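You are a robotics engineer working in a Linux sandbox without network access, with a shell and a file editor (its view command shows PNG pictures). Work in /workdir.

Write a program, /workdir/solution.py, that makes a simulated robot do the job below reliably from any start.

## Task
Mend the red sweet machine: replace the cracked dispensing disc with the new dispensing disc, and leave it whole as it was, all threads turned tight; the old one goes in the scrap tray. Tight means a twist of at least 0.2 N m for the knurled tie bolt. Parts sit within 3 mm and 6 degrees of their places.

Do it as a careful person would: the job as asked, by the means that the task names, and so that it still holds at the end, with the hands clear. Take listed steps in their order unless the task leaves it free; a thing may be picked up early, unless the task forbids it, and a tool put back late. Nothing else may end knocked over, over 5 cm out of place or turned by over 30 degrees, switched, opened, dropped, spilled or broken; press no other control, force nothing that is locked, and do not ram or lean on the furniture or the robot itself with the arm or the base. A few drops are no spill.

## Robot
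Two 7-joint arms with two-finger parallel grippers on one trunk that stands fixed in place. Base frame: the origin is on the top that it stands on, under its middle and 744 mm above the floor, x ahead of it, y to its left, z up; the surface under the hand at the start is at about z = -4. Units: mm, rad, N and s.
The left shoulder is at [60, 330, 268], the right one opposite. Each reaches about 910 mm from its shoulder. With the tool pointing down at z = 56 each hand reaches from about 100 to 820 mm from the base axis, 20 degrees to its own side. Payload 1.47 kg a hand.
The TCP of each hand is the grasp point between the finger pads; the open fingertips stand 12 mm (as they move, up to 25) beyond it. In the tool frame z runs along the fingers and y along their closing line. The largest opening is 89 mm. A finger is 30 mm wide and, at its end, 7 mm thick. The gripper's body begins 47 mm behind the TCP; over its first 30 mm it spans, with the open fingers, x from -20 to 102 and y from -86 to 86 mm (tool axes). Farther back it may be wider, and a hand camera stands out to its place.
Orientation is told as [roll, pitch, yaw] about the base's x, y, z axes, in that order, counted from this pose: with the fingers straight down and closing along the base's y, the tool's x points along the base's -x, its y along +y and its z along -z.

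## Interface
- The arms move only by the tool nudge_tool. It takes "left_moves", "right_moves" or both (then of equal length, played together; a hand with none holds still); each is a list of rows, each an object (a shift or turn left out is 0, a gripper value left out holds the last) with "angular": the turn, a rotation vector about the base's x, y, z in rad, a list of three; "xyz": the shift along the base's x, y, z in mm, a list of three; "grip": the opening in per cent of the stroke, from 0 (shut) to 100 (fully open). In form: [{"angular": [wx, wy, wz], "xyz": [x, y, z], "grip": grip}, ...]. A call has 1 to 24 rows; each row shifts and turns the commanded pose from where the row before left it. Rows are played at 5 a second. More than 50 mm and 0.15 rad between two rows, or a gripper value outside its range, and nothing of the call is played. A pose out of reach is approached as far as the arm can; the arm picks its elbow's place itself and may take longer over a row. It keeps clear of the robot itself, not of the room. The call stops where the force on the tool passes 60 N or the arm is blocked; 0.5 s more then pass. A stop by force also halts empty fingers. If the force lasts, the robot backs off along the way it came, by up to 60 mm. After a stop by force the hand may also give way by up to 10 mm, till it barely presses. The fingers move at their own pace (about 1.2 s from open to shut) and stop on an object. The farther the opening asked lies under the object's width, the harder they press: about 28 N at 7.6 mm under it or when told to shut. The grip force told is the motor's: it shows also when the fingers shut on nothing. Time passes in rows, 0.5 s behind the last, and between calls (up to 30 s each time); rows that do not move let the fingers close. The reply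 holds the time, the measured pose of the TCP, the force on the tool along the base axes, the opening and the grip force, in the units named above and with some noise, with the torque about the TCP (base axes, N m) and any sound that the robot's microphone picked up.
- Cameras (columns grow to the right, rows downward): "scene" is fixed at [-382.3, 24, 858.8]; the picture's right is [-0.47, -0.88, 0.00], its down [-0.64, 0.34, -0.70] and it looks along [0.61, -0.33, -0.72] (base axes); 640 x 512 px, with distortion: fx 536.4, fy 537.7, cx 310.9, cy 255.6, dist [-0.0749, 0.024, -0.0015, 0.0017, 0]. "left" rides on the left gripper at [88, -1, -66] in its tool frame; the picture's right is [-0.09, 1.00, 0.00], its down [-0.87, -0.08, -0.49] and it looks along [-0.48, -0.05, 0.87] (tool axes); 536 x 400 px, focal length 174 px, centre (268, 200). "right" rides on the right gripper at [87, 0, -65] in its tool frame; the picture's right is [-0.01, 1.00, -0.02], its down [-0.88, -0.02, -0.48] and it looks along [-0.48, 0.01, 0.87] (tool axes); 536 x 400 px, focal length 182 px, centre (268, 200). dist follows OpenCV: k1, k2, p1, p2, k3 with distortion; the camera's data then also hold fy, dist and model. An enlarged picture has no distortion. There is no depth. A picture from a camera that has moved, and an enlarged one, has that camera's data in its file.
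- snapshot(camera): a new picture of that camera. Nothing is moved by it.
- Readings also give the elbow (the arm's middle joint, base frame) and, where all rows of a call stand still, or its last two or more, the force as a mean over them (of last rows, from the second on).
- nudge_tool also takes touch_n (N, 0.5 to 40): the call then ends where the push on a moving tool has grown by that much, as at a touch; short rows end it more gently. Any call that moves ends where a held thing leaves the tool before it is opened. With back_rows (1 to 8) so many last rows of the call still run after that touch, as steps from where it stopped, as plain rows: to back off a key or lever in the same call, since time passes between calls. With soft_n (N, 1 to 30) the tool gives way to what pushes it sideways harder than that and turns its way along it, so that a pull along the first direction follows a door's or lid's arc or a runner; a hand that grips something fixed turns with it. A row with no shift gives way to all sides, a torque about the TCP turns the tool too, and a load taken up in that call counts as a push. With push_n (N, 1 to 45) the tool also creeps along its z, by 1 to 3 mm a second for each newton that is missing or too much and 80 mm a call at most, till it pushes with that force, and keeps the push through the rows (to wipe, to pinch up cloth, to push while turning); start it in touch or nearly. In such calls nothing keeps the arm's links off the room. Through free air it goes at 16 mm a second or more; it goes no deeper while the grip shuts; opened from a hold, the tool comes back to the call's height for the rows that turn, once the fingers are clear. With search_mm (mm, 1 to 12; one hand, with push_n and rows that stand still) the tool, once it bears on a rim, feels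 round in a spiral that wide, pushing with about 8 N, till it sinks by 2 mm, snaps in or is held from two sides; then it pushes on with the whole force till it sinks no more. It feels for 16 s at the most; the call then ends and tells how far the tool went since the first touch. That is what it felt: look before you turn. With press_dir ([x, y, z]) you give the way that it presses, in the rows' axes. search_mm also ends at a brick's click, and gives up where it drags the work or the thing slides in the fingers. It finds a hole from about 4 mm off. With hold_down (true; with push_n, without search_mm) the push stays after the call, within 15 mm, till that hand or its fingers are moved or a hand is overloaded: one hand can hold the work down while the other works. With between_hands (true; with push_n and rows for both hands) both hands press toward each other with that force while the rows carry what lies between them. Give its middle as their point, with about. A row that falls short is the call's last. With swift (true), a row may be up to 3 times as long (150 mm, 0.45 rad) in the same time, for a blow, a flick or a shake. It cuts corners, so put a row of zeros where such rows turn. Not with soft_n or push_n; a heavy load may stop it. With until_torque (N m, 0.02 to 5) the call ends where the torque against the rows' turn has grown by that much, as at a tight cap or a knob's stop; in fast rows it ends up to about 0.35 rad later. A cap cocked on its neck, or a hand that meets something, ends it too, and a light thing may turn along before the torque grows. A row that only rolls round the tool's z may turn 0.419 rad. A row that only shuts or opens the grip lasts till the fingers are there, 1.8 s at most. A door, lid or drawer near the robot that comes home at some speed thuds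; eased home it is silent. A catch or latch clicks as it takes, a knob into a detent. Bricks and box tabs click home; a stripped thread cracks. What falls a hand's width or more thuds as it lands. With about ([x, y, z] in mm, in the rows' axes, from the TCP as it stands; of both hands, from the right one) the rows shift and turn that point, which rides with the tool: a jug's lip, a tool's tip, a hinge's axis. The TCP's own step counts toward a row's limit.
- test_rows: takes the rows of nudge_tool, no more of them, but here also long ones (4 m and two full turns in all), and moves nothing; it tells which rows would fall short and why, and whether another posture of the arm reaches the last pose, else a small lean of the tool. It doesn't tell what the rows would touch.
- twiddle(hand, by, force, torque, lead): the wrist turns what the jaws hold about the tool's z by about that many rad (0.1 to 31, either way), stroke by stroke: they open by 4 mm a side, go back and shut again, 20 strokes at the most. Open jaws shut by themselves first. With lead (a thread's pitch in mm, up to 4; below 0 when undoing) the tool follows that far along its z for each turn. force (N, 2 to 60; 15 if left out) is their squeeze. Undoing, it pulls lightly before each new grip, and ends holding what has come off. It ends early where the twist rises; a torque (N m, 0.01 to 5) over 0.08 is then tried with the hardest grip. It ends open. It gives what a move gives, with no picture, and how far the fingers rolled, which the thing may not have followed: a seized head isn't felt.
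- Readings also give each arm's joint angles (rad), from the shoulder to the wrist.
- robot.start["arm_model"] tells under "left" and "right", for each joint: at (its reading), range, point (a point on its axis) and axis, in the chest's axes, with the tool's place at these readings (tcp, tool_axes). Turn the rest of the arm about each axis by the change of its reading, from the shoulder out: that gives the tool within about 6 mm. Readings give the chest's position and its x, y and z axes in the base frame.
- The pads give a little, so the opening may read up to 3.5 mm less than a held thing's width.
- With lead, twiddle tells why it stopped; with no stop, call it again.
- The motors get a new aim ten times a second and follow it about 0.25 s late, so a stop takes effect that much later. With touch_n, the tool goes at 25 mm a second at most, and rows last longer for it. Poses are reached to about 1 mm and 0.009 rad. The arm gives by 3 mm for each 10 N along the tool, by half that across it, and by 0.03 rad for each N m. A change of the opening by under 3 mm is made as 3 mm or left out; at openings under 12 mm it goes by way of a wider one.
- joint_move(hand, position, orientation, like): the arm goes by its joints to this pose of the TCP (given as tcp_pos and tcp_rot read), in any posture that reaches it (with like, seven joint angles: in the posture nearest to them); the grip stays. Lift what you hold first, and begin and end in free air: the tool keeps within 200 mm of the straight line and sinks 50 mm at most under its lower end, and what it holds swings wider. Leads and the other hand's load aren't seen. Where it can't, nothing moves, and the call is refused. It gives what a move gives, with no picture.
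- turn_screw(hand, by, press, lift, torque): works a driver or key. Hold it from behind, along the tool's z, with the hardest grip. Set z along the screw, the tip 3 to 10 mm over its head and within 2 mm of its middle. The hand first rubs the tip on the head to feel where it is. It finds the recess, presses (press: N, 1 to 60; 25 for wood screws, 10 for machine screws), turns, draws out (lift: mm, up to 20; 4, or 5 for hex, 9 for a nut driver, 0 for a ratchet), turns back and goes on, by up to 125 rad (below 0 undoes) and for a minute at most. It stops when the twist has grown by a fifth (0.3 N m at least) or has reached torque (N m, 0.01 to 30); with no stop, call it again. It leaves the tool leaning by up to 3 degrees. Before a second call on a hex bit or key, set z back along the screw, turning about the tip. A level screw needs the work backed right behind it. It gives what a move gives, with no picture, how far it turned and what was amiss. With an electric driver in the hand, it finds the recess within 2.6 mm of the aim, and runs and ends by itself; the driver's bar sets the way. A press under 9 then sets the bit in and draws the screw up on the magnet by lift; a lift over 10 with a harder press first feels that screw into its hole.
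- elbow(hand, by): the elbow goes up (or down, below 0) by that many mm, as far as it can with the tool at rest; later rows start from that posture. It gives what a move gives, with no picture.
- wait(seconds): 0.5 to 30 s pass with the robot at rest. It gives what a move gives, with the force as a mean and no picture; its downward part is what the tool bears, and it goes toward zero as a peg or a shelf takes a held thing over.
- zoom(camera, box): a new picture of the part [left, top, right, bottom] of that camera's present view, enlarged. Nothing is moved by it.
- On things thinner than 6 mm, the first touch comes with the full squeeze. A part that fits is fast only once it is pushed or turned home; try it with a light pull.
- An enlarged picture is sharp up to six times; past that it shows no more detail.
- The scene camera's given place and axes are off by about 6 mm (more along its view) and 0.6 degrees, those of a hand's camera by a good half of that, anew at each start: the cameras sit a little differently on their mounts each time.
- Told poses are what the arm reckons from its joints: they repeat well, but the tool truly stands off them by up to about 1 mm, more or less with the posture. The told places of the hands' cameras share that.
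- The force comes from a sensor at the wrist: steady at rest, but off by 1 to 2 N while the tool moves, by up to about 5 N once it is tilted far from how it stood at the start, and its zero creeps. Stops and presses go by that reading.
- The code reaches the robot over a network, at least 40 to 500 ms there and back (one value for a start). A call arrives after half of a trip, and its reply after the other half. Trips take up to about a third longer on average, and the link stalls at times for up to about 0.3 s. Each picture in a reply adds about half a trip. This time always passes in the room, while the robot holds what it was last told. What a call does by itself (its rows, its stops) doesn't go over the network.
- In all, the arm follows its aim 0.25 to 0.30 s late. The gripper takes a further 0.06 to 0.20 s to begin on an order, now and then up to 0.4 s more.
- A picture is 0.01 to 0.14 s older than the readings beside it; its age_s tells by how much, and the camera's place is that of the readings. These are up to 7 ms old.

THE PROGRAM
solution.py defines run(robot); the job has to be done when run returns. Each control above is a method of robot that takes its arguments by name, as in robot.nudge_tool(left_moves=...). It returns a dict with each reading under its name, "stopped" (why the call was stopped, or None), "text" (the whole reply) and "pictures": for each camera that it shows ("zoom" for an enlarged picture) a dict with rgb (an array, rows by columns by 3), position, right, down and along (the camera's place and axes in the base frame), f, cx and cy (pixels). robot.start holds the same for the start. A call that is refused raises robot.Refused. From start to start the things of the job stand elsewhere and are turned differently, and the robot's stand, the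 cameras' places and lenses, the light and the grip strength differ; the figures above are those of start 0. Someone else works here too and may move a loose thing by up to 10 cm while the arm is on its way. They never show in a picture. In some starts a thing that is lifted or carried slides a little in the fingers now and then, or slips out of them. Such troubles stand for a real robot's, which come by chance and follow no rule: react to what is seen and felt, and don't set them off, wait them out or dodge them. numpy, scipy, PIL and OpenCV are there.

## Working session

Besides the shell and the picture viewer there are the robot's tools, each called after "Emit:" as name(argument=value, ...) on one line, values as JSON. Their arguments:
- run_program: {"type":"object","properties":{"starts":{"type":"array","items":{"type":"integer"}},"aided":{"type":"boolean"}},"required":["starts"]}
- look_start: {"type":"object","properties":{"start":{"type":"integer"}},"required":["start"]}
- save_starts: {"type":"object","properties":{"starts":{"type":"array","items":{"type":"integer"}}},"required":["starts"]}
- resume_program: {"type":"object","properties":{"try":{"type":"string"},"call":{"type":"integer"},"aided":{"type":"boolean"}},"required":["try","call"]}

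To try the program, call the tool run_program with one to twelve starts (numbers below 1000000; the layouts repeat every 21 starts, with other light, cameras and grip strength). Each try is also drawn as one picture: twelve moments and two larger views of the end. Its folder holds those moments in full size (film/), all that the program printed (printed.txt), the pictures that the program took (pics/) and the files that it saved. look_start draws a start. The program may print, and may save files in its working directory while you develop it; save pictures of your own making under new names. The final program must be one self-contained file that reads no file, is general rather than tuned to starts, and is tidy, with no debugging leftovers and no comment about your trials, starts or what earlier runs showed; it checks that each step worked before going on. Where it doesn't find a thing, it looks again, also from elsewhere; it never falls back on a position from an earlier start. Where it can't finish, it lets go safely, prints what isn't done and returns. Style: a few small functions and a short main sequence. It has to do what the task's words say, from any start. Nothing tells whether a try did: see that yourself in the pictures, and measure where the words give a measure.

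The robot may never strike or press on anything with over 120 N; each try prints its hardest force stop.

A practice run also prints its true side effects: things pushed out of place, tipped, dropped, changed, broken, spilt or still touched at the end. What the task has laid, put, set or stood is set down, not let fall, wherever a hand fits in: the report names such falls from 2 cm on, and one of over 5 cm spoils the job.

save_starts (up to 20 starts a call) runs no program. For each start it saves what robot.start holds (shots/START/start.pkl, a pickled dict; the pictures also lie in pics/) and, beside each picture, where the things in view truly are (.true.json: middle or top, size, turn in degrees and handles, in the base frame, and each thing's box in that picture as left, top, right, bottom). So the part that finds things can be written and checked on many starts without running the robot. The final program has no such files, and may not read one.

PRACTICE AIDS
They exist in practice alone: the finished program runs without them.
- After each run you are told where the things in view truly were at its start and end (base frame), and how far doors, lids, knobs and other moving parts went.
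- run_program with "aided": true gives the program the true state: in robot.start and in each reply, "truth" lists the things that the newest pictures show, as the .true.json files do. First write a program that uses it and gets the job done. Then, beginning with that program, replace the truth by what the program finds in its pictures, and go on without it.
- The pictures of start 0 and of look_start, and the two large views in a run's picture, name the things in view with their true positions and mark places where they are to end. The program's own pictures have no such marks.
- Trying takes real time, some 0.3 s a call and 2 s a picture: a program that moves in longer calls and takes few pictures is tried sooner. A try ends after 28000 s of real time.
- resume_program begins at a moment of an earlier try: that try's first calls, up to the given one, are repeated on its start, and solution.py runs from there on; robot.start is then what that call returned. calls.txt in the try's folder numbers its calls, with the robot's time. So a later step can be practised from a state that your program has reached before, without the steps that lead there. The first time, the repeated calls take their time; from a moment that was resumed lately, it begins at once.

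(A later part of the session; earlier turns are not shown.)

Emit:
run_program(starts=[100,101,102,103,104,105,106,107,108,109,111,112], aided=true)

```text
start 100: the program ran to its end; ended at 616 s after 279 calls; force stops 0; side effects: none; picture: runs/028_start100/film.png
truly, at the start (base frame, mm): sweet machine body middle [157.0, -112.0, 49.0], turned -164.0 degrees; new dispensing disc middle [132.0, -443.0, 7.0], turned 117.0 degrees; brush plate middle [160.0, -120.0, 101.0], turned -164.0 degrees; globe collar middle [160.0, -120.0, 92.0], turned -164.0 degrees; sweet machine globe middle [160.0, -120.0, 141.0], turned -164.0 degrees; sweet machine lid middle [160.0, -120.0, 195.0], turned -164.0 degrees; knurled tie bolt middle [160.0, -120.0, 160.0], turned -164.0 degrees; cracked dispensing disc middle [160.0, -120.0, 90.0], turned -164.0 degrees; gum scrap top [235.0, -595.0, -3.0], turned -85.0 degrees; leaflet middle [467.0, -66.0, 128.0], turned -75.0 degrees
truly, at the end (base frame, mm): sweet machine body middle [158.0, -113.0, 49.0], turned -165.0 degrees; new dispensing disc middle [160.0, -365.0, 7.0], turned 41.0 degrees; brush plate middle [361.0, -443.0, 6.0], turned 45.0 degrees; globe collar middle [236.0, 205.0, 10.0], turned -42.0 degrees; sweet machine globe middle [289.0, -281.0, 34.0], turned -163.0 degrees; sweet machine lid middle [91.0, 133.0, 12.0], turned -140.0 degrees; knurled tie bolt middle [352.0, 105.0, 4.0], turned -114.0 degrees; cracked dispensing disc middle [228.0, -596.0, 11.0], turned 15.0 degrees; gum scrap top [235.0, -595.0, -3.0], turned -85.0 degrees; bolt stand middle [53.0, -535.0, 22.0], turned -109.0 degrees
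Trying again: dropped on purpose.
Trying again: dropped on purpose.
Trying again: dropped on purpose.
Not done: fit the new disc
Not done: fit the brush plate
Not done: fit the collar
Not done: fit the globe
Not done: fit the lid
Not done: fit the tie bolt
Not done: tighten the tie bolt
calls 279 t 616.1 cpu 187

start 101: the program ran to its end; ended at 572 s after 277 calls; force stops 0; side effects: none; picture: runs/028_start101/film.png
truly, at the start (base frame, mm): sweet machine body middle [121.0, -116.0, 45.0], turned 94.0 degrees; new dispensing disc middle [319.0, -41.0, 4.0], turned -55.0 degrees; brush plate middle [113.0, -116.0, 96.0], turned 94.0 degrees; globe collar middle [113.0, -116.0, 87.0], turned 94.0 degrees; sweet machine globe middle [113.0, -116.0, 135.0], turned 94.0 degrees; sweet machine lid middle [113.0, -116.0, 187.0], turned 94.0 degrees; knurled tie bolt middle [113.0, -116.0, 153.0], turned 94.0 degrees; cracked dispensing disc middle [113.0, -116.0, 85.0], turned 94.0 degrees; gum scrap top [307.0, 216.0, -6.0], turned 37.0 degrees; bolt stand middle [506.0, 62.0, 23.0], turned 99.0 degrees
truly, at the end (base frame, mm): sweet machine body middle [121.0, -116.0, 45.0], turned 94.0 degrees; new dispensing disc middle [113.0, -117.0, 85.0], turned -26.0 degrees; brush plate middle [224.0, -185.0, 3.0], turned -68.0 degrees; globe collar middle [88.0, 111.0, 6.0], turned 169.0 degrees; sweet machine globe middle [-123.0, -182.0, 31.0], turned 163.0 degrees; sweet machine lid middle [209.0, 39.0, 9.0], turned 61.0 degrees; knurled tie bolt middle [311.0, -166.0, -1.0], turned 22.0 degrees; cracked dispensing disc middle [309.0, 215.0, 8.0], turned -144.0 degrees; gum scrap top [307.0, 216.0, -6.0], turned 37.0 degrees
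Trying again: dropped on purpose.
Trying again: dropped on purpose.
Not done: fit the brush plate
Not done: fit the collar
Not done: fit the globe
Not done: fit the lid
Not done: fit the tie bolt
Not done: tighten the tie bolt
calls 277 t 571.9 cpu 168

start 102: the program ran to its end; ended at 698 s after 249 calls; force stops 3, the hardest at 94 N; side effects: none; picture: runs/028_start102/film.png
truly, at the start (base frame, mm): sweet machine body middle [475.0, -179.0, 49.0], turned -27.0 degrees; new dispensing disc middle [630.0, -341.0, 8.0], turned 105.0 degrees; brush plate middle [478.0, -172.0, 100.0], turned -27.0 degrees; globe collar middle [478.0, -172.0, 91.0], turned -27.0 degrees; sweet machine globe middle [478.0, -172.0, 139.0], turned -27.0 degrees; sweet machine lid middle [478.0, -172.0, 191.0], turned -27.0 degrees; knurled tie bolt middle [478.0, -172.0, 157.0], turned -27.0 degrees; cracked dispensing disc middle [478.0, -172.0, 89.0], turned -27.0 degrees; gum scrap top [663.0, -179.0, -1.0], turned -101.0 degrees; leaflet middle [353.0, 91.0, 125.0], turned -20.0 degrees
truly, at the end (base frame, mm): sweet machine body middle [530.0, -286.0, 49.0], turned -60.0 degrees; new dispensing disc middle [633.0, -344.0, 8.0], turned 106.0 degrees; brush plate middle [537.0, -282.0, 100.0], turned -60.0 degrees; globe collar middle [396.0, -203.0, 13.0], turned 30.0 degrees; sweet machine globe middle [489.0, -404.0, 35.0], turned -28.0 degrees; sweet machine lid middle [386.0, -417.0, 13.0], turned -49.0 degrees; knurled tie bolt middle [331.0, -459.0, -3.0], turned 0.0 degrees; cracked dispensing disc middle [537.0, -281.0, 89.0], turned -60.0 degrees; gum scrap top [682.0, -188.0, -1.0], turned -85.0 degrees
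Trying again: dropped on purpose.
Trying again: dropped on purpose.
Trying again: stopped (right hand): the force on the tool passed its limit at 70 N (the readings are from after the stop); the commanded pose is now the measured one.
Not done: take off the collar
Not done: take off the brush plate
Not done: note turn of the cracked disc
Not done: scrap the cracked disc
Not done: fit the new disc
Not done: fit the brush plate
Not done: fit the collar
Not done: fit the globe
Not done: fit the lid
Not done: fit the tie bolt
Not done: tighten the tie bolt
calls 248 t 697.7 cpu 355

start 103: the program ran to its end; ended at 1497 s after 622 calls; force stops 0; side effects: gum collar was dropped, not set down; gum lid was dropped, not set down; picture: runs/028_start103/film.png
truly, at the start (base frame, mm): sweet machine body middle [28.0, -169.0, 48.0], turned -138.0 degrees; new dispensing disc middle [-83.0, -407.0, 6.0], turned 111.0 degrees; brush plate middle [33.0, -175.0, 98.0], turned -138.0 degrees; globe collar middle [33.0, -175.0, 89.0], turned -138.0 degrees; sweet machine globe middle [33.0, -175.0, 137.0], turned -138.0 degrees; sweet machine lid middle [33.0, -175.0, 190.0], turned -138.0 degrees; knurled tie bolt middle [33.0, -175.0, 156.0], turned -138.0 degrees; cracked dispensing disc middle [33.0, -175.0, 87.0], turned -138.0 degrees; gum scrap top [130.0, -609.0, -4.0], turned -72.0 degrees; leaflet middle [325.0, -18.0, 126.0], turned -91.0 degrees
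truly, at the end (base frame, mm): 
Trying again: dropped on purpose.
Trying again: dropped on purpose.
Trying again: the fingers met something on their way to the collar.
Trying again: dropped on purpose.
Trying again: the collar was not seen from enough sides.
Trying again: the fingers did not close on the collar.
Trying again: the fingers did not close on the collar.
CRASH RuntimeError('budget')
calls 621 t 1496.9 cpu 538

start 104: the program ran to its end; ended at 274 s after 123 calls; force stops 0; side effects: none; picture: runs/028_start104/film.png
truly, at the start (base frame, mm): sweet machine body middle [421.0, -130.0, 45.0], turned 108.0 degrees; new dispensing disc middle [401.0, 27.0, 4.0], turned -138.0 degrees; brush plate middle [413.0, -133.0, 96.0], turned 108.0 degrees; globe collar middle [413.0, -133.0, 87.0], turned 108.0 degrees; sweet machine globe middle [413.0, -133.0, 135.0], turned 108.0 degrees; sweet machine lid middle [413.0, -133.0, 187.0], turned 108.0 degrees; knurled tie bolt middle [413.0, -133.0, 154.0], turned 108.0 degrees; cracked dispensing disc middle [413.0, -133.0, 85.0], turned 108.0 degrees; gum scrap top [262.0, 149.0, -6.0], turned 88.0 degrees; bolt stand middle [518.0, 227.0, 24.0], turned 142.0 degrees; scrap tray middle [262.0, 149.0, 5.0], turned 88.0 degrees
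truly, at the end (base frame, mm): sweet machine body middle [421.0, -131.0, 45.0], turned 108.0 degrees; new dispensing disc middle [401.0, 27.0, 4.0], turned -138.0 degrees; brush plate middle [414.0, -133.0, 96.0], turned 108.0 degrees; globe collar middle [413.0, -133.0, 87.0], turned 108.0 degrees; sweet machine globe middle [413.0, -133.0, 135.0], turned 108.0 degrees; sweet machine lid middle [413.0, -133.0, 187.0], turned 108.0 degrees; knurled tie bolt middle [574.0, -177.0, -1.0], turned -101.0 degrees; cracked dispensing disc middle [414.0, -133.0, 85.0], turned 108.0 degrees; gum scrap top [262.0, 149.0, -6.0], turned 88.0 degrees; leaflet middle [313.0, -579.0, 119.0], turned 82.0 degrees
Trying again: dropped on purpose.
Not done: take off the tie bolt
Not done: take off the lid
Not done: take off the globe
Not done: note turn of the brush plate
Not done: take off the collar
Not done: take off the brush plate
Not done: note turn of the cracked disc
Not done: scrap the cracked disc
Not done: fit the new disc
Not done: fit the brush plate
Not done: fit the collar
Not done: fit the globe
Not done: fit the lid
Not done: fit the tie bolt
Not done: tighten the tie bolt
calls 123 t 273.6 cpu 74

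start 105: the program ran to its end; ended at 852 s after 392 calls; force stops 0; side effects: none; picture: runs/028_start105/film.png
truly, at the start (base frame, mm): sweet machine body middle [177.0, -164.0, 50.0], turned -53.0 degrees; new dispensing disc middle [90.0, -470.0, 9.0], turned 84.0 degrees; brush plate middle [184.0, -159.0, 99.0], turned -53.0 degrees; globe collar middle [184.0, -159.0, 91.0], turned -53.0 degrees; sweet machine globe middle [184.0, -159.0, 137.0], turned -53.0 degrees; sweet machine lid middle [184.0, -159.0, 188.0], turned -53.0 degrees; knurled tie bolt middle [184.0, -159.0, 156.0], turned -53.0 degrees; cracked dispensing disc middle [184.0, -159.0, 88.0], turned -53.0 degrees; gum scrap top [273.0, -561.0, 0.0], turned -74.0 degrees; leaflet middle [461.0, -29.0, 139.0], turned -70.0 degrees; scrap tray middle [273.0, -561.0, 11.0], turned -74.0 degrees
truly, at the end (base frame, mm): sweet machine body middle [178.0, -165.0, 50.0], turned -52.0 degrees; new dispensing disc middle [184.0, -160.0, 88.0], turned -172.0 degrees; brush plate middle [184.0, -159.0, 100.0], turned -53.0 degrees; globe collar middle [184.0, -160.0, 91.0], turned -21.0 degrees; sweet machine globe middle [184.0, -160.0, 137.0], turned -54.0 degrees; sweet machine lid middle [185.0, -160.0, 188.0], turned -50.0 degrees; knurled tie bolt middle [184.0, -160.0, 156.0], turned 151.0 degrees; cracked dispensing disc middle [273.0, -563.0, 14.0], turned -134.0 degrees; gum scrap top [273.0, -561.0, 0.0], turned -74.0 degrees; leaflet middle [461.0, -29.0, 139.0], turned -70.0 degrees
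Trying again: dropped on purpose.
Trying again: dropped on purpose.
Trying again: dropped on purpose.
calls 387 t 852.3 cpu 167

start 106: the program ran to its end; ended at 541 s after 210 calls; force stops 1, the hardest at 64 N; side effects: none; picture: runs/028_start106/film.png
truly, at the start (base frame, mm): sweet machine body middle [440.0, -162.0, 54.0], turned 131.0 degrees; new dispensing disc middle [291.0, -65.0, 9.0], turned -139.0 degrees; brush plate middle [434.0, -168.0, 108.0], turned 131.0 degrees; globe collar middle [434.0, -168.0, 99.0], turned 131.0 degrees; sweet machine globe middle [434.0, -168.0, 150.0], turned 131.0 degrees; sweet machine lid middle [434.0, -168.0, 206.0], turned 131.0 degrees; knurled tie bolt middle [434.0, -168.0, 170.0], turned 131.0 degrees; cracked dispensing disc middle [434.0, -168.0, 96.0], turned 131.0 degrees; gum scrap top [139.0, 87.0, -2.0], turned 140.0 degrees
truly, at the end (base frame, mm): sweet machine body middle [599.0, -36.0, 54.0], turned -177.0 degrees; new dispensing disc middle [291.0, -65.0, 9.0], turned -139.0 degrees; brush plate middle [600.0, -46.0, 109.0], turned -177.0 degrees; globe collar middle [600.0, -45.0, 99.0], turned -177.0 degrees; sweet machine globe middle [600.0, -45.0, 150.0], turned 162.0 degrees; sweet machine lid middle [599.0, -45.0, 206.0], turned 155.0 degrees; knurled tie bolt middle [600.0, -45.0, 176.0], turned 42.0 degrees; cracked dispensing disc middle [600.0, -45.0, 96.0], turned -177.0 degrees; gum scrap top [139.0, 87.0, -2.0], turned 140.0 degrees; label feeder middle [-379.0, 552.0, 29.0], turned 132.0 degrees
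Trying again: stopped (right hand): the force on the tool passed its limit at 64 N (the readings are from after the stop); the commanded pose is now the measured one.
Trying again: the tie bolt slipped out of the fingers.
Not done: take off the tie bolt
Not done: take off the lid
Not done: take off the globe
Not done: note turn of the brush plate
Not done: take off the collar
Not done: take off the brush plate
Not done: note turn of the cracked disc
Not done: scrap the cracked disc
Not done: fit the new disc
Not done: fit the brush plate
Not done: fit the collar
Not done: fit the globe
Not done: fit the lid
Not done: fit the tie bolt
Not done: tighten the tie bolt
calls 210 t 541.0 cpu 342

start 107: the program ran to its end; ended at 1113 s after 430 calls; force stops 0; side effects: none; picture: runs/028_start107/film.png
truly, at the start (base frame, mm): sweet machine body middle [420.0, -193.0, 55.0], turned 167.0 degrees; new dispensing disc middle [349.0, 72.0, 11.0], turned -166.0 degrees; brush plate middle [418.0, -202.0, 109.0], turned 167.0 degrees; globe collar middle [418.0, -202.0, 100.0], turned 167.0 degrees; sweet machine globe middle [418.0, -202.0, 151.0], turned 167.0 degrees; sweet machine lid middle [418.0, -202.0, 206.0], turned 167.0 degrees; knurled tie bolt middle [418.0, -202.0, 171.0], turned 167.0 degrees; cracked dispensing disc middle [418.0, -202.0, 97.0], turned 167.0 degrees; gum scrap top [95.0, 154.0, 1.0], turned 113.0 degrees; leaflet middle [313.0, -521.0, 124.0], turned 129.0 degrees
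truly, at the end (base frame, mm): sweet machine body middle [420.0, -193.0, 55.0], turned 167.0 degrees; new dispensing disc middle [349.0, 72.0, 11.0], turned -166.0 degrees; brush plate middle [418.0, -203.0, 110.0], turned 168.0 degrees; globe collar middle [420.0, -202.0, 100.0], turned 168.0 degrees; sweet machine globe middle [429.0, -452.0, 61.0], turned -131.0 degrees; sweet machine lid middle [706.0, -374.0, 17.0], turned 162.0 degrees; knurled tie bolt middle [232.0, -101.0, 6.0], turned 9.0 degrees; cracked dispensing disc middle [418.0, -202.0, 97.0], turned 167.0 degrees; gum scrap top [95.0, 154.0, 1.0], turned 113.0 degrees; leaflet middle [313.0, -521.0, 124.0], turned 129.0 degrees
Trying again: the globe slipped out of the fingers.
Trying again: the fingers did not close on the globe.
Trying again: the fingers did not close on the globe.
Trying again: the fingers did not close on the globe.
Trying again: the fingers did not close on the globe.
Trying again: the fingers did not close on the globe.
Trying again: the fingers did not close on the globe.
Trying again: the globe slipped out of the fingers.
Trying again: the fingers did not close on the globe.
Trying again: the fingers did not close on the globe.
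Trying again: the fingers did not close on the globe.
Trying again: the fingers did not close on the globe.
Not done: take off the globe
Not done: note turn of the brush plate
Not done: take off the collar
Not done: take off the brush plate
Not done: note turn of the cracked disc
Not done: scrap the cracked disc
Not done: fit the new disc
Not done: fit the brush plate
Not done: fit the collar
Not done: fit the globe
Not done: fit the lid
Not done: fit the tie bolt
Not done: tighten the tie bolt
calls 430 t 1113.5 cpu 515

start 108: the program ran to its end; ended at 915 s after 459 calls; force stops 0; side effects: none; picture: runs/028_start108/film.png
truly, at the start (base frame, mm): sweet machine body middle [179.0, 169.0, 53.0], turned -137.0 degrees; new dispensing disc middle [27.0, 115.0, 10.0], turned 85.0 degrees; brush plate middle [185.0, 163.0, 105.0], turned -137.0 degrees; globe collar middle [185.0, 163.0, 96.0], turned -137.0 degrees; sweet machine globe middle [185.0, 163.0, 146.0], turned -137.0 degrees; sweet machine lid middle [185.0, 163.0, 200.0], turned -137.0 degrees; knurled tie bolt middle [185.0, 163.0, 165.0], turned -137.0 degrees; cracked dispensing disc middle [185.0, 163.0, 94.0], turned -137.0 degrees; gum scrap top [256.0, -139.0, 0.0], turned -76.0 degrees; leaflet middle [515.0, 524.0, 133.0], turned -89.0 degrees
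truly, at the end (base frame, mm): sweet machine body middle [179.0, 169.0, 53.0], turned -137.0 degrees; new dispensing disc middle [185.0, 162.0, 94.0], turned -15.0 degrees; brush plate middle [185.0, 162.0, 106.0], turned -138.0 degrees; globe collar middle [186.0, 162.0, 96.0], turned -165.0 degrees; sweet machine globe middle [186.0, 162.0, 146.0], turned -138.0 degrees; sweet machine lid middle [185.0, 162.0, 200.0], turned -134.0 degrees; knurled tie bolt middle [185.0, 163.0, 165.0], turned 12.0 degrees; cracked dispensing disc middle [259.0, -140.0, 14.0], turned -136.0 degrees; gum scrap top [256.0, -139.0, 0.0], turned -76.0 degrees
Trying again: dropped on purpose.
Trying again: dropped on purpose.
Trying again: dropped on purpose.
calls 456 t 915.4 cpu 187

start 109: the program ran to its end; ended at 649 s after 273 calls; force stops 0; side effects: none; picture: runs/028_start109/film.png
truly, at the start (base frame, mm): sweet machine body middle [142.0, 101.0, 50.0], turned -77.0 degrees; new dispensing disc middle [152.0, -156.0, 9.0], turned -51.0 degrees; brush plate middle [150.0, 103.0, 100.0], turned -77.0 degrees; globe collar middle [150.0, 103.0, 91.0], turned -77.0 degrees; sweet machine globe middle [150.0, 103.0, 139.0], turned -77.0 degrees; sweet machine lid middle [150.0, 103.0, 190.0], turned -77.0 degrees; knurled tie bolt middle [150.0, 103.0, 157.0], turned -77.0 degrees; cracked dispensing disc middle [150.0, 103.0, 89.0], turned -77.0 degrees; gum scrap top [302.0, -361.0, -1.0], turned -72.0 degrees; leaflet middle [463.0, 207.0, 139.0], turned -67.0 degrees
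truly, at the end (base frame, mm): sweet machine body middle [142.0, 101.0, 50.0], turned -77.0 degrees; new dispensing disc middle [129.0, -174.0, 9.0], turned -73.0 degrees; brush plate middle [313.0, 39.0, 7.0], turned 147.0 degrees; globe collar middle [511.0, -327.0, 11.0], turned 50.0 degrees; sweet machine globe middle [593.0, -127.0, 35.0], turned -96.0 degrees; sweet machine lid middle [440.0, -179.0, 13.0], turned -143.0 degrees; knurled tie bolt middle [337.0, -139.0, 4.0], turned -15.0 degrees; cracked dispensing disc middle [302.0, -362.0, 12.0], turned -151.0 degrees; gum scrap top [302.0, -361.0, -1.0], turned -72.0 degrees; bolt stand middle [90.0, -470.0, 28.0], turned 110.0 degrees
Trying again: dropped on purpose.
Trying again: dropped on purpose.
Trying again: dropped on purpose.
Not done: fit the new disc
Not done: fit the brush plate
Not done: fit the collar
Not done: fit the globe
Not done: fit the lid
Not done: fit the tie bolt
Not done: tighten the tie bolt
calls 272 t 649.3 cpu 188

start 111: the program ran to its end; ended at 1390 s after 526 calls; force stops 0; side effects: none; picture: runs/028_start111/film.png
truly, at the start (base frame, mm): sweet machine body middle [588.0, 271.0, 45.0], turned 152.0 degrees; new dispensing disc middle [378.0, 247.0, 4.0], turned -49.0 degrees; brush plate middle [584.0, 264.0, 96.0], turned 152.0 degrees; globe collar middle [584.0, 264.0, 87.0], turned 152.0 degrees; sweet machine globe middle [584.0, 264.0, 135.0], turned 152.0 degrees; sweet machine lid middle [584.0, 264.0, 187.0], turned 152.0 degrees; knurled tie bolt middle [584.0, 264.0, 153.0], turned 152.0 degrees; cracked dispensing disc middle [584.0, 264.0, 84.0], turned 152.0 degrees; gum scrap top [186.0, 91.0, -6.0], turned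 -167.0 degrees; bolt stand middle [186.0, 296.0, 23.0], turned 65.0 degrees
truly, at the end (base frame, mm): sweet machine body middle [589.0, 270.0, 45.0], turned 152.0 degrees; new dispensing disc middle [585.0, 264.0, 84.0], turned -88.0 degrees; brush plate middle [585.0, 263.0, 96.0], turned 152.0 degrees; globe collar middle [585.0, 263.0, 87.0], turned 171.0 degrees; sweet machine globe middle [584.0, 263.0, 135.0], turned 153.0 degrees; sweet machine lid middle [585.0, 264.0, 187.0], turned 151.0 degrees; knurled tie bolt middle [585.0, 263.0, 153.0], turned -109.0 degrees; cracked dispensing disc middle [185.0, 88.0, 8.0], turned 112.0 degrees; gum scrap top [186.0, 91.0, -6.0], turned -167.0 degrees; leaflet middle [702.0, -85.0, 130.0], turned 173.0 degrees
Trying again: dropped on purpose.
Trying again: the fingers met something on their way to the collar.
Trying again: the fingers met something on their way to the collar.
Trying again: the fingers met something on their way to the collar.
Trying again: the fingers did not close on the collar.
Trying again: dropped on purpose.
Trying again: dropped on purpose.
calls 526 t 1389.8 cpu 396

start 112: the program ran to its end; ended at 966 s after 353 calls; force stops 0; side effects: gum plate on the floor; picture: runs/028_start112/film.png
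truly, at the start (base frame, mm): sweet machine body middle [210.0, 186.0, 56.0], turned -114.0 degrees; new dispensing disc middle [108.0, -6.0, 14.0], turned -109.0 degrees; brush plate middle [217.0, 182.0, 109.0], turned -114.0 degrees; globe collar middle [217.0, 182.0, 100.0], turned -114.0 degrees; sweet machine globe middle [217.0, 182.0, 150.0], turned -114.0 degrees; sweet machine lid middle [217.0, 182.0, 204.0], turned -114.0 degrees; knurled tie bolt middle [217.0, 182.0, 169.0], turned -114.0 degrees; cracked dispensing disc middle [217.0, 182.0, 97.0], turned -114.0 degrees; gum scrap top [217.0, -116.0, 3.0], turned -112.0 degrees; leaflet middle [498.0, 432.0, 142.0], turned -106.0 degrees; scrap tray middle [217.0, -116.0, 15.0], turned -112.0 degrees
truly, at the end (base frame, mm): sweet machine body middle [210.0, 185.0, 56.0], turned -114.0 degrees; new dispensing disc middle [108.0, -6.0, 14.0], turned -109.0 degrees; brush plate middle [-552.0, 877.0, -728.0], turned 175.0 degrees; globe collar middle [406.0, -143.0, 16.0], turned -157.0 degrees; sweet machine globe middle [270.0, 510.0, 41.0], turned 20.0 degrees; sweet machine lid middle [465.0, 96.0, 19.0], turned -101.0 degrees; knurled tie bolt middle [363.0, 24.0, 9.0], turned -80.0 degrees; cracked dispensing disc middle [218.0, 182.0, 97.0], turned -114.0 degrees; gum scrap top [217.0, -116.0, 3.0], turned -112.0 degrees
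Trying again: dropped on purpose.
Trying again: dropped on purpose.
Trying again: the place for the brush plate is not as it was seen.
Trying again: the brush plate slipped out of the fingers.
Trying again: the place for the brush plate is not as it was seen.
Trying again: the brush plate slipped out of the fingers.
Not done: take off the brush plate
Not done: note turn of the cracked disc
Not done: scrap the cracked disc
Not done: fit the new disc
Not done: fit the brush plate
Not done: fit the collar
Not done: fit the globe
Not done: fit the lid
Not done: fit the tie bolt
Not done: tighten the tie bolt
calls 351 t 966.1 cpu 276
```

```bash
cd /workdir && source dev/sq.sh; cat dev/sq.sh; sed -n '/===== unscrew/,$p' runs/028_start106/log.txt | sq | cut -c1-190 | head -75
```

```text
sq () 
{ 
    sed "s/size [0-9.]*//; s/cpu.*//; s/stopped in row/ST/; s/(.*hand): the force on the tool changed by as much.*//; s/  */ /g; s/{'touch_n'/{t/"
}
 34 80.9 ===== unscrew tie bolt
 35 86.1 . joint r [ 0.76 -0.25 -0.3 1.93 -0.07 1.45 2.74] > [ 433.6 -167.8 353.2] F [0. 0. 0.1] T [0. 0. 0.] w 88.9 
 36 86.1 measure lid True score 0.48 [ 433.91 -167.66 186.13] yaw -0.0 moved [-0.1 0.15 0.3 ] err [-0.09 0.34 0.4 ] true yaw 131.0 tilt 0 z [186.0, 226.0] 
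 37 87.5 . nudge r 2r [ 0.4 -0. -77.8] -0.00 > [ 434.3 -167.6 275.9] F [0.2 0. 0.5] T [-0.01 0.03 0. ] w 42.9 
 38 89.3 . nudge r 6r [ -0.3 -0.2 -22.5] -0.00 {t: 4} > [ 434.3 -167.5 252.9] F [0.1 0.2 0. ] T [-0.05 0.02 0. ] w 42.9 
 39 90.7 . nudge r 1r [0. 0. 0.] 0.00 > [ 434.4 -167.3 253.8] F [-0.1 0.4 0.2] T [ 0.02 0.03 -0.03] w 29.9 
 40 93.5 . nudge r 11r [0. 0. 0.] 1.50 {'push_n': 9} > [ 433.2 -167.3 254. ] F [-6.6 -1.2 9.1] T [-0.01 0.1 -0.03] w 29.9 
 41 95.1 . nudge r 1r [0. 0. 0.] 0.00 > [ 433.1 -167.4 254. ] F [ 0.2 -0.1 0.2] T [ 0. 0.03 -0.01] w 43.1 
 42 96.4 . nudge r 4r [0. 0. 0.] -1.50 > [ 434.3 -167.8 249.9] F [0.1 0.1 0.3] T [-0.03 0.02 -0.01] w 43.1 
 43 97.3 . nudge r 1r [0. 0.3 3.2] -0.00 > [ 434.1 -167.7 253. ] F [ 0. -0.2 0.2] T [ 0.03 0.02 -0.01] w 43.1 
 44 98.7 . nudge r 1r [0. 0. 0.] 0.00 > [ 434.1 -167.4 253.2] F [-1.3 0.5 0.6] T [ 0.04 0.05 -0.02] w 29.9 
 45 102.0 . nudge r 14r [0. 0. 0.9] 5.60 > [ 434.4 -167.6 254.4] F [-0.1 -1.7 1.6] T [-0.29 0.03 -0.02] w 29.9 
 46 103.2 . nudge r 1r [0. 0. 0.] 0.00 > [ 434.4 -167.6 254.3] F [-0.1 -0.2 0.1] T [ 0.02 -0.01 0. ] w 43.1 
 47 106.6 . nudge r 14r [0. 0. 0.] -5.61 > [ 434.4 -168. 254.6] F [ 0.2 -0.4 0. ] T [0.05 0.03 0. ] w 43.1 
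 48 107.4 . nudge r 1r [-0.1 0.5 -0.6] 0.01 > [ 434.7 -167. 254.6] F [ 0.2 -0.2 0.3] T [ 0.03 0.04 -0.01] w 43.1 
 49 108.8 . nudge r 1r [0. 0. 0.] 0.00 > [ 434.6 -167. 254.6] F [-0.8 -0.5 2.8] T [0.03 0.05 0.01] w 30.4 
 50 112.2 . nudge r 14r [0. 0. 0.9] 5.60 > [ 434.7 -167.7 255.3] F [ 2.6 -2.9 1. ] T [-0.15 0.08 -0.01] w 30.4 
 51 113.3 . nudge r 1r [0. 0. 0.] 0.00 > [ 434.3 -167.4 255. ] F [0. 0.1 0.4] T [-0.01 0. -0.01] w 43.1 
 52 116.7 . nudge r 14r [0. 0. 0.] -5.61 > [ 434.8 -166.7 255.2] F [ 0.3 0.1 -0.2] T [-0.02 0.05 -0.01] w 43.1 
 53 117.5 . nudge r 1r [-0.5 -0.8 -0.3] 0.01 > [ 433.5 -168. 255.1] F [ 0.2 -0.1 0. ] T [0.01 0.04 0.01] w 43.1 
 54 118.9 . nudge r 1r [0. 0. 0.] 0.00 > [ 433.9 -167.7 255. ] F [1.7 1.7 0.2] T [ 0.03 0.02 -0.01] w 30.4 
 55 122.3 . nudge r 14r [0. 0. 0.9] 5.60 > [ 433.8 -167.7 256. ] F [ 1.5 1. -2.4] T [-0.02 0.01 0.01] w 30.4 
 56 123.5 . nudge r 1r [0. 0. 0.] 0.00 > [ 433.8 -167.7 256. ] F [0.2 0.1 0.4] T [-0.02 0.04 0. ] w 43.1 
 57 126.8 . nudge r 14r [0. 0. 0.] -5.61 > [ 434. -167.6 256. ] F [0.2 0. 0. ] T [-0.01 0.04 0. ] w 43.1 
 58 127.6 . nudge r 1r [ 0.3 0.1 -0.2] 0.01 > [ 433.8 -167.6 256.3] F [0.3 0. 0.3] T [0.01 0.05 0. ] w 43.1 
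 59 129.0 . nudge r 1r [0. 0. 0.] 0.00 > [ 433.8 -167.6 256.3] F [ 0.5 -0.2 0.3] T [0.02 0.05 0. ] w 30.4 
 60 132.4 . nudge r 14r [0. 0. 0.9] 5.60 > [ 434.1 -167.6 257.2] F [ 0.9 0.7 -1.8] T [-0.06 -0.04 0.03] w 30.4 
 61 133.6 . nudge r 1r [0. 0. 0.] 0.00 > [ 434.1 -167.6 257.1] F [0.1 0. 0.1] T [-0.01 0.02 0. ] w 43.1 
 62 137.0 . nudge r 14r [0. 0. 0.] -5.61 > [ 433.8 -167.4 257.5] F [0.4 0.1 0. ] T [-0.02 0.06 0. ] w 43.1 
 63 137.8 . nudge r 1r [ 0.5 -0.1 -0.8] -0.00 > [ 434.8 -167.5 257.1] F [0. 0. 0.2] T [0. 0.01 0. ] w 43.1 
 64 139.2 . nudge r 1r [0. 0. 0.] 0.00 > [ 434.5 -167.2 257.2] F [-1.4 1.6 0.6] T [-0.01 0.06 -0.01] w 29.9 
 65 142.6 . nudge r 14r [0. 0. 0.9] 5.60 > [ 434.5 -167.9 258.1] F [ 0.8 4. -0.4] T [-0.58 -0.08 0.02] w 29.9 
 66 143.7 . nudge r 1r [0. 0. 0.] 0.00 > [ 434.5 -167.8 258.1] F [0.1 0.2 0. ] T [-0.02 0.02 -0.01] w 43.1 
 67 147.1 . nudge r 14r [0. 0. 0.] -5.60 > [ 434.5 -167.7 258.1] F [0. 0.2 0.2] T [-0.04 0.03 0. ] w 43.1 
 68 147.9 . nudge r 1r [-0.2 0.2 -0.5] 0.00 > [ 434.4 -168. 257.4] F [ 0.2 0.2 -0.1] T [-0.05 0.03 -0.01] w 43.1 
 69 149.3 . nudge r 1r [0. 0. 0.] 0.00 > [ 434.2 -167.9 257.5] F [-0.4 0.6 0.5] T [-0.01 0.06 0. ] w 29.9 
 70 150.1 . nudge r 1r [0. 0. 2.5] 0.00 > [ 434.2 -167.9 257.5] F [ 2.2 1.6 -5.8] T [ 0.03 -0.06 0.01] w 29.9 
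 71 150.8 . nudge r 1r [ 0. 0. -2.5] 0.00 > [ 434.2 -167.9 257.5] F [-0.2 0.2 0.2] T [-0.02 0.05 0. ] w 29.9 
 72 154.2 . nudge r 14r [0. 0. 0.9] 5.60 > [ 434.5 -167.9 258.4] F [-0.7 -0.4 0.8] T [ 0.21 0.08 -0.03] w 29.9 
 73 155.2 . nudge r 1r [0. 0. 0.] 0.00 > [ 434.7 -167.9 259.3] F [0.4 0. 0.2] T [0. 0.06 0. ] w 43.1 
 74 158.6 . nudge r 14r [0. 0. 0.] -5.61 > [ 434.8 -167.8 258.8] F [ 0.2 0.2 -0.1] T [-0.03 0.05 0. ] w 43.1 
 75 159.4 . nudge r 1r [-0.5 0.3 -0.4] 0.00 > [ 433.5 -167.3 259.1] F [0.1 0.2 0.1] T [-0.02 0.03 0.01] w 43.1 
 76 160.8 . nudge r 1r [0. 0. 0.] 0.00 > [ 433.9 -167.7 259.1] F [ 2. -1.3 0.1] T [-0.03 0. 0.02] w 29.9 
 77 161.5 . nudge r 1r [0. 0. 2.5] 0.00 > [ 433.9 -167.7 259.1] F [ 2.1 -2.1 -2.7] T [-0.02 -0.04 0.03] w 29.9 
 78 162.3 . nudge r 1r [ 0. 0. -2.5] 0.00 > [ 433.9 -167.7 259.1] F [ 0.9 -0.7 0.1] T [-0.04 0.03 0. ] w 29.9 
 79 163.5 . nudge r 1r [0. 0. 0.] 0.00 > [ 434. -167. 258.9] F [0. 0.3 0.1] T [-0.04 0.01 0.01] w 43.1 
 80 164.9 . nudge r 4r [ -0.1 -0.7 110.2] -0.00 > [ 433.6 -167.7 368.7] F [ 0.2 -0.1 0.1] T [0.02 0.04 0. ] w 43.1 
 80 164.9 ===== take_off tie bolt
 81 168.2 . joint r [ 0.18 0.01 -0.24 1.71 0.74 1.9 1.05] > [ 440.7 -180.2 396.5] F [0. 0. 0.1] T [-0.02 0.01 -0.01] w 43.1 
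 81 168.2 . dev 0.22 [ 0.21 -0. -0.22 0. 0. 0. -0. ] [-0.23 -0.42 0.3 ]
 82 168.2 measure tie bolt True score 0.47 [ 433.83 -169.22 231.56] yaw 130.0 moved [-0.18 -1.41 0. ] err [-0.17 -1.22 -0.05] true yaw -16.0 tilt 0 z [103.0, 248.0] 
 83 170.0 . nudge r 4r [ 2. 0.4 -123. ] 0.17 > [ 442.9 -179.2 273.3] F [0.8 0.3 0.3] T [-0.06 0.06 0.1 ] w 43.1 
 84 171.8 . nudge r 6r [ -0.2 -0.6 -21.8] -0.00 {t: 4} > [ 442.9 -179.8 252. ] F [0. 0. 0.2] T [-0.01 0. 0.02] w 43.1 
 85 173.2 . nudge r 1r [0. 0. 0.] 0.00 > [ 443.4 -179.5 252.2] F [2.3 1.6 0.3] T [ 0. -0.03 -0.03] w 30.4 
 86 176.7 . nudge r 11r [ 0. 0. 144.7] 0.00 > [ 443. -180.3 396.9] F [ 0.3 0. -25.4] T [-0.32 -0.24 0.02] w 30.4 
 87 178.0 . joint r [-0.05 -0.16 0.15 1.57 0.68 2.41 0.9 ] > [ 270.8 -164.1 502.6] F [ -4. 2. -26.1] T [-0.06 -0.46 -0.06] w 30.4 
 88 180.9 . joint r [ 0.39 0.62 -0.17 1.14 -0.29 1.66 2.15] > [ 634.4 -263.6 252.3] F [ 1.2 3. -15.1] T [ 0.07 -0.02 0.02] w 29.9 stopped (right hand): the force on the tool passed its limit
 88 180.9 . dev 0.26 [ 0.02 -0.26 -0.04 0.17 0.09 -0.01 -0.07] [-27.23 -0.49 82.15]
 88 180.9 PRINT Trying again: stopped (right hand): the force on the tool passed its limit at 64 N (the readings are from after the stop); the commanded pose is now the measured one.
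 89 182.8 . joint r [ 0.99 0.24 0.21 1.97 -0.7 1.18 2.13] > [353.6 76.2 174.4] F [-1.6 1.1 -3.3] T [-0.25 -0.11 -0.19] w 30.4 
 90 184.2 . nudge r 4r [ 1.3 -0.8 -103.7] 0.00 > [350.8 78.8 70.9] F [-6.5 4. -2.8] T [-0.03 0.09 -0.14] w 30.4 
 91 185.6 . nudge r 24r [ 0. 0. -70.3] 0.00 {t: 3} > [350.1 79.8 66.6] F [ 0. 0.5 -4.1] T [-0.07 -0.03 -0.03] w 30.4 ST 4 
 92 187.5 . nudge r 1r [0. 0. 0.] 0.00 > [350.2 79.7 63.8] F [0.5 0. 0.4] T [0.02 0.1 0. ] w 43.6 
 93 188.9 . nudge r 4r [ -0.1 0.1 112.8] -0.00 > [350.2 80.2 176.7] F [ 0.1 -0.4 0.5] T [0.07 0.05 0.05] w 43.6 
 93 188.9 ===== take_off tie bolt
 94 190.1 . joint r [ 0.99 0.25 0.21 1.97 -0.71 1.17 2.14] > [355.7 75. 169.9] F [0.4 0.3 0.3] T [-0.03 0.09 -0.02] w 43.6 
 95 190.1 measure tie bolt True score 0.31 [379.31 60.11 9.84] yaw 145.0 moved [ 8.2 -4.99 0. ] err [ 7.69 -6.61 -51.42] true yaw 60.0 tilt 93 z [31.0, 80.0] 
 96 192.0 . nudge r 4r [ 8.4 -4.3 -122.4] -0.04 > [363.2 70.9 47.8] F [ 0.8 -0.3 0.2] T [ 0.05 0.14 -0.01] w 43.6 
 97 193.8 . nudge r 6r [ 0.9 -0.2 -22.3] -0.00 {t: 4} > [364.2 70.7 25.6] F [0.4 0.2 0.7] T [ 0.02 0.11 -0.01] w 43.6 
 98 195.1 . nudge r 1r [0. 0. 0.] 0.00 > [365.5 68.7 22.6] F [ 2.6 -0.9 0.5] T [-0.03 0.09 0.04] w 28.8 
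 99 197.9 . nudge r 11r [ 0. 0. 144.7] 0.00 > [363.7 71.4 167.7] F [-1.3 0.3 -0.5] T [ 0.06 0.13 -0.02] w 0.0 ST 11 (right hand): the held thing left the tool; the commanded pose is now the 
 99 197.9 PRINT Trying again: the tie bolt slipped out of the fingers.
100 199.1 . nudge r 1r [0. 0. 0.] 0.00 > [363.5 71.8 167.9] F [-1.5 1.5 -0.5] T [ 0. 0.07 -0.04] w 24.0 
100 199.1 ===== take_off tie bolt
101 200.9 . joint r [ 0.64 -0.21 -0.06 2.11 0.07 1.2 2.13] > [407.9 -81.1 288.6] F [ 0.2 -0.1 0.3] T [0.02 0.04 0.01] w 24.0 
```

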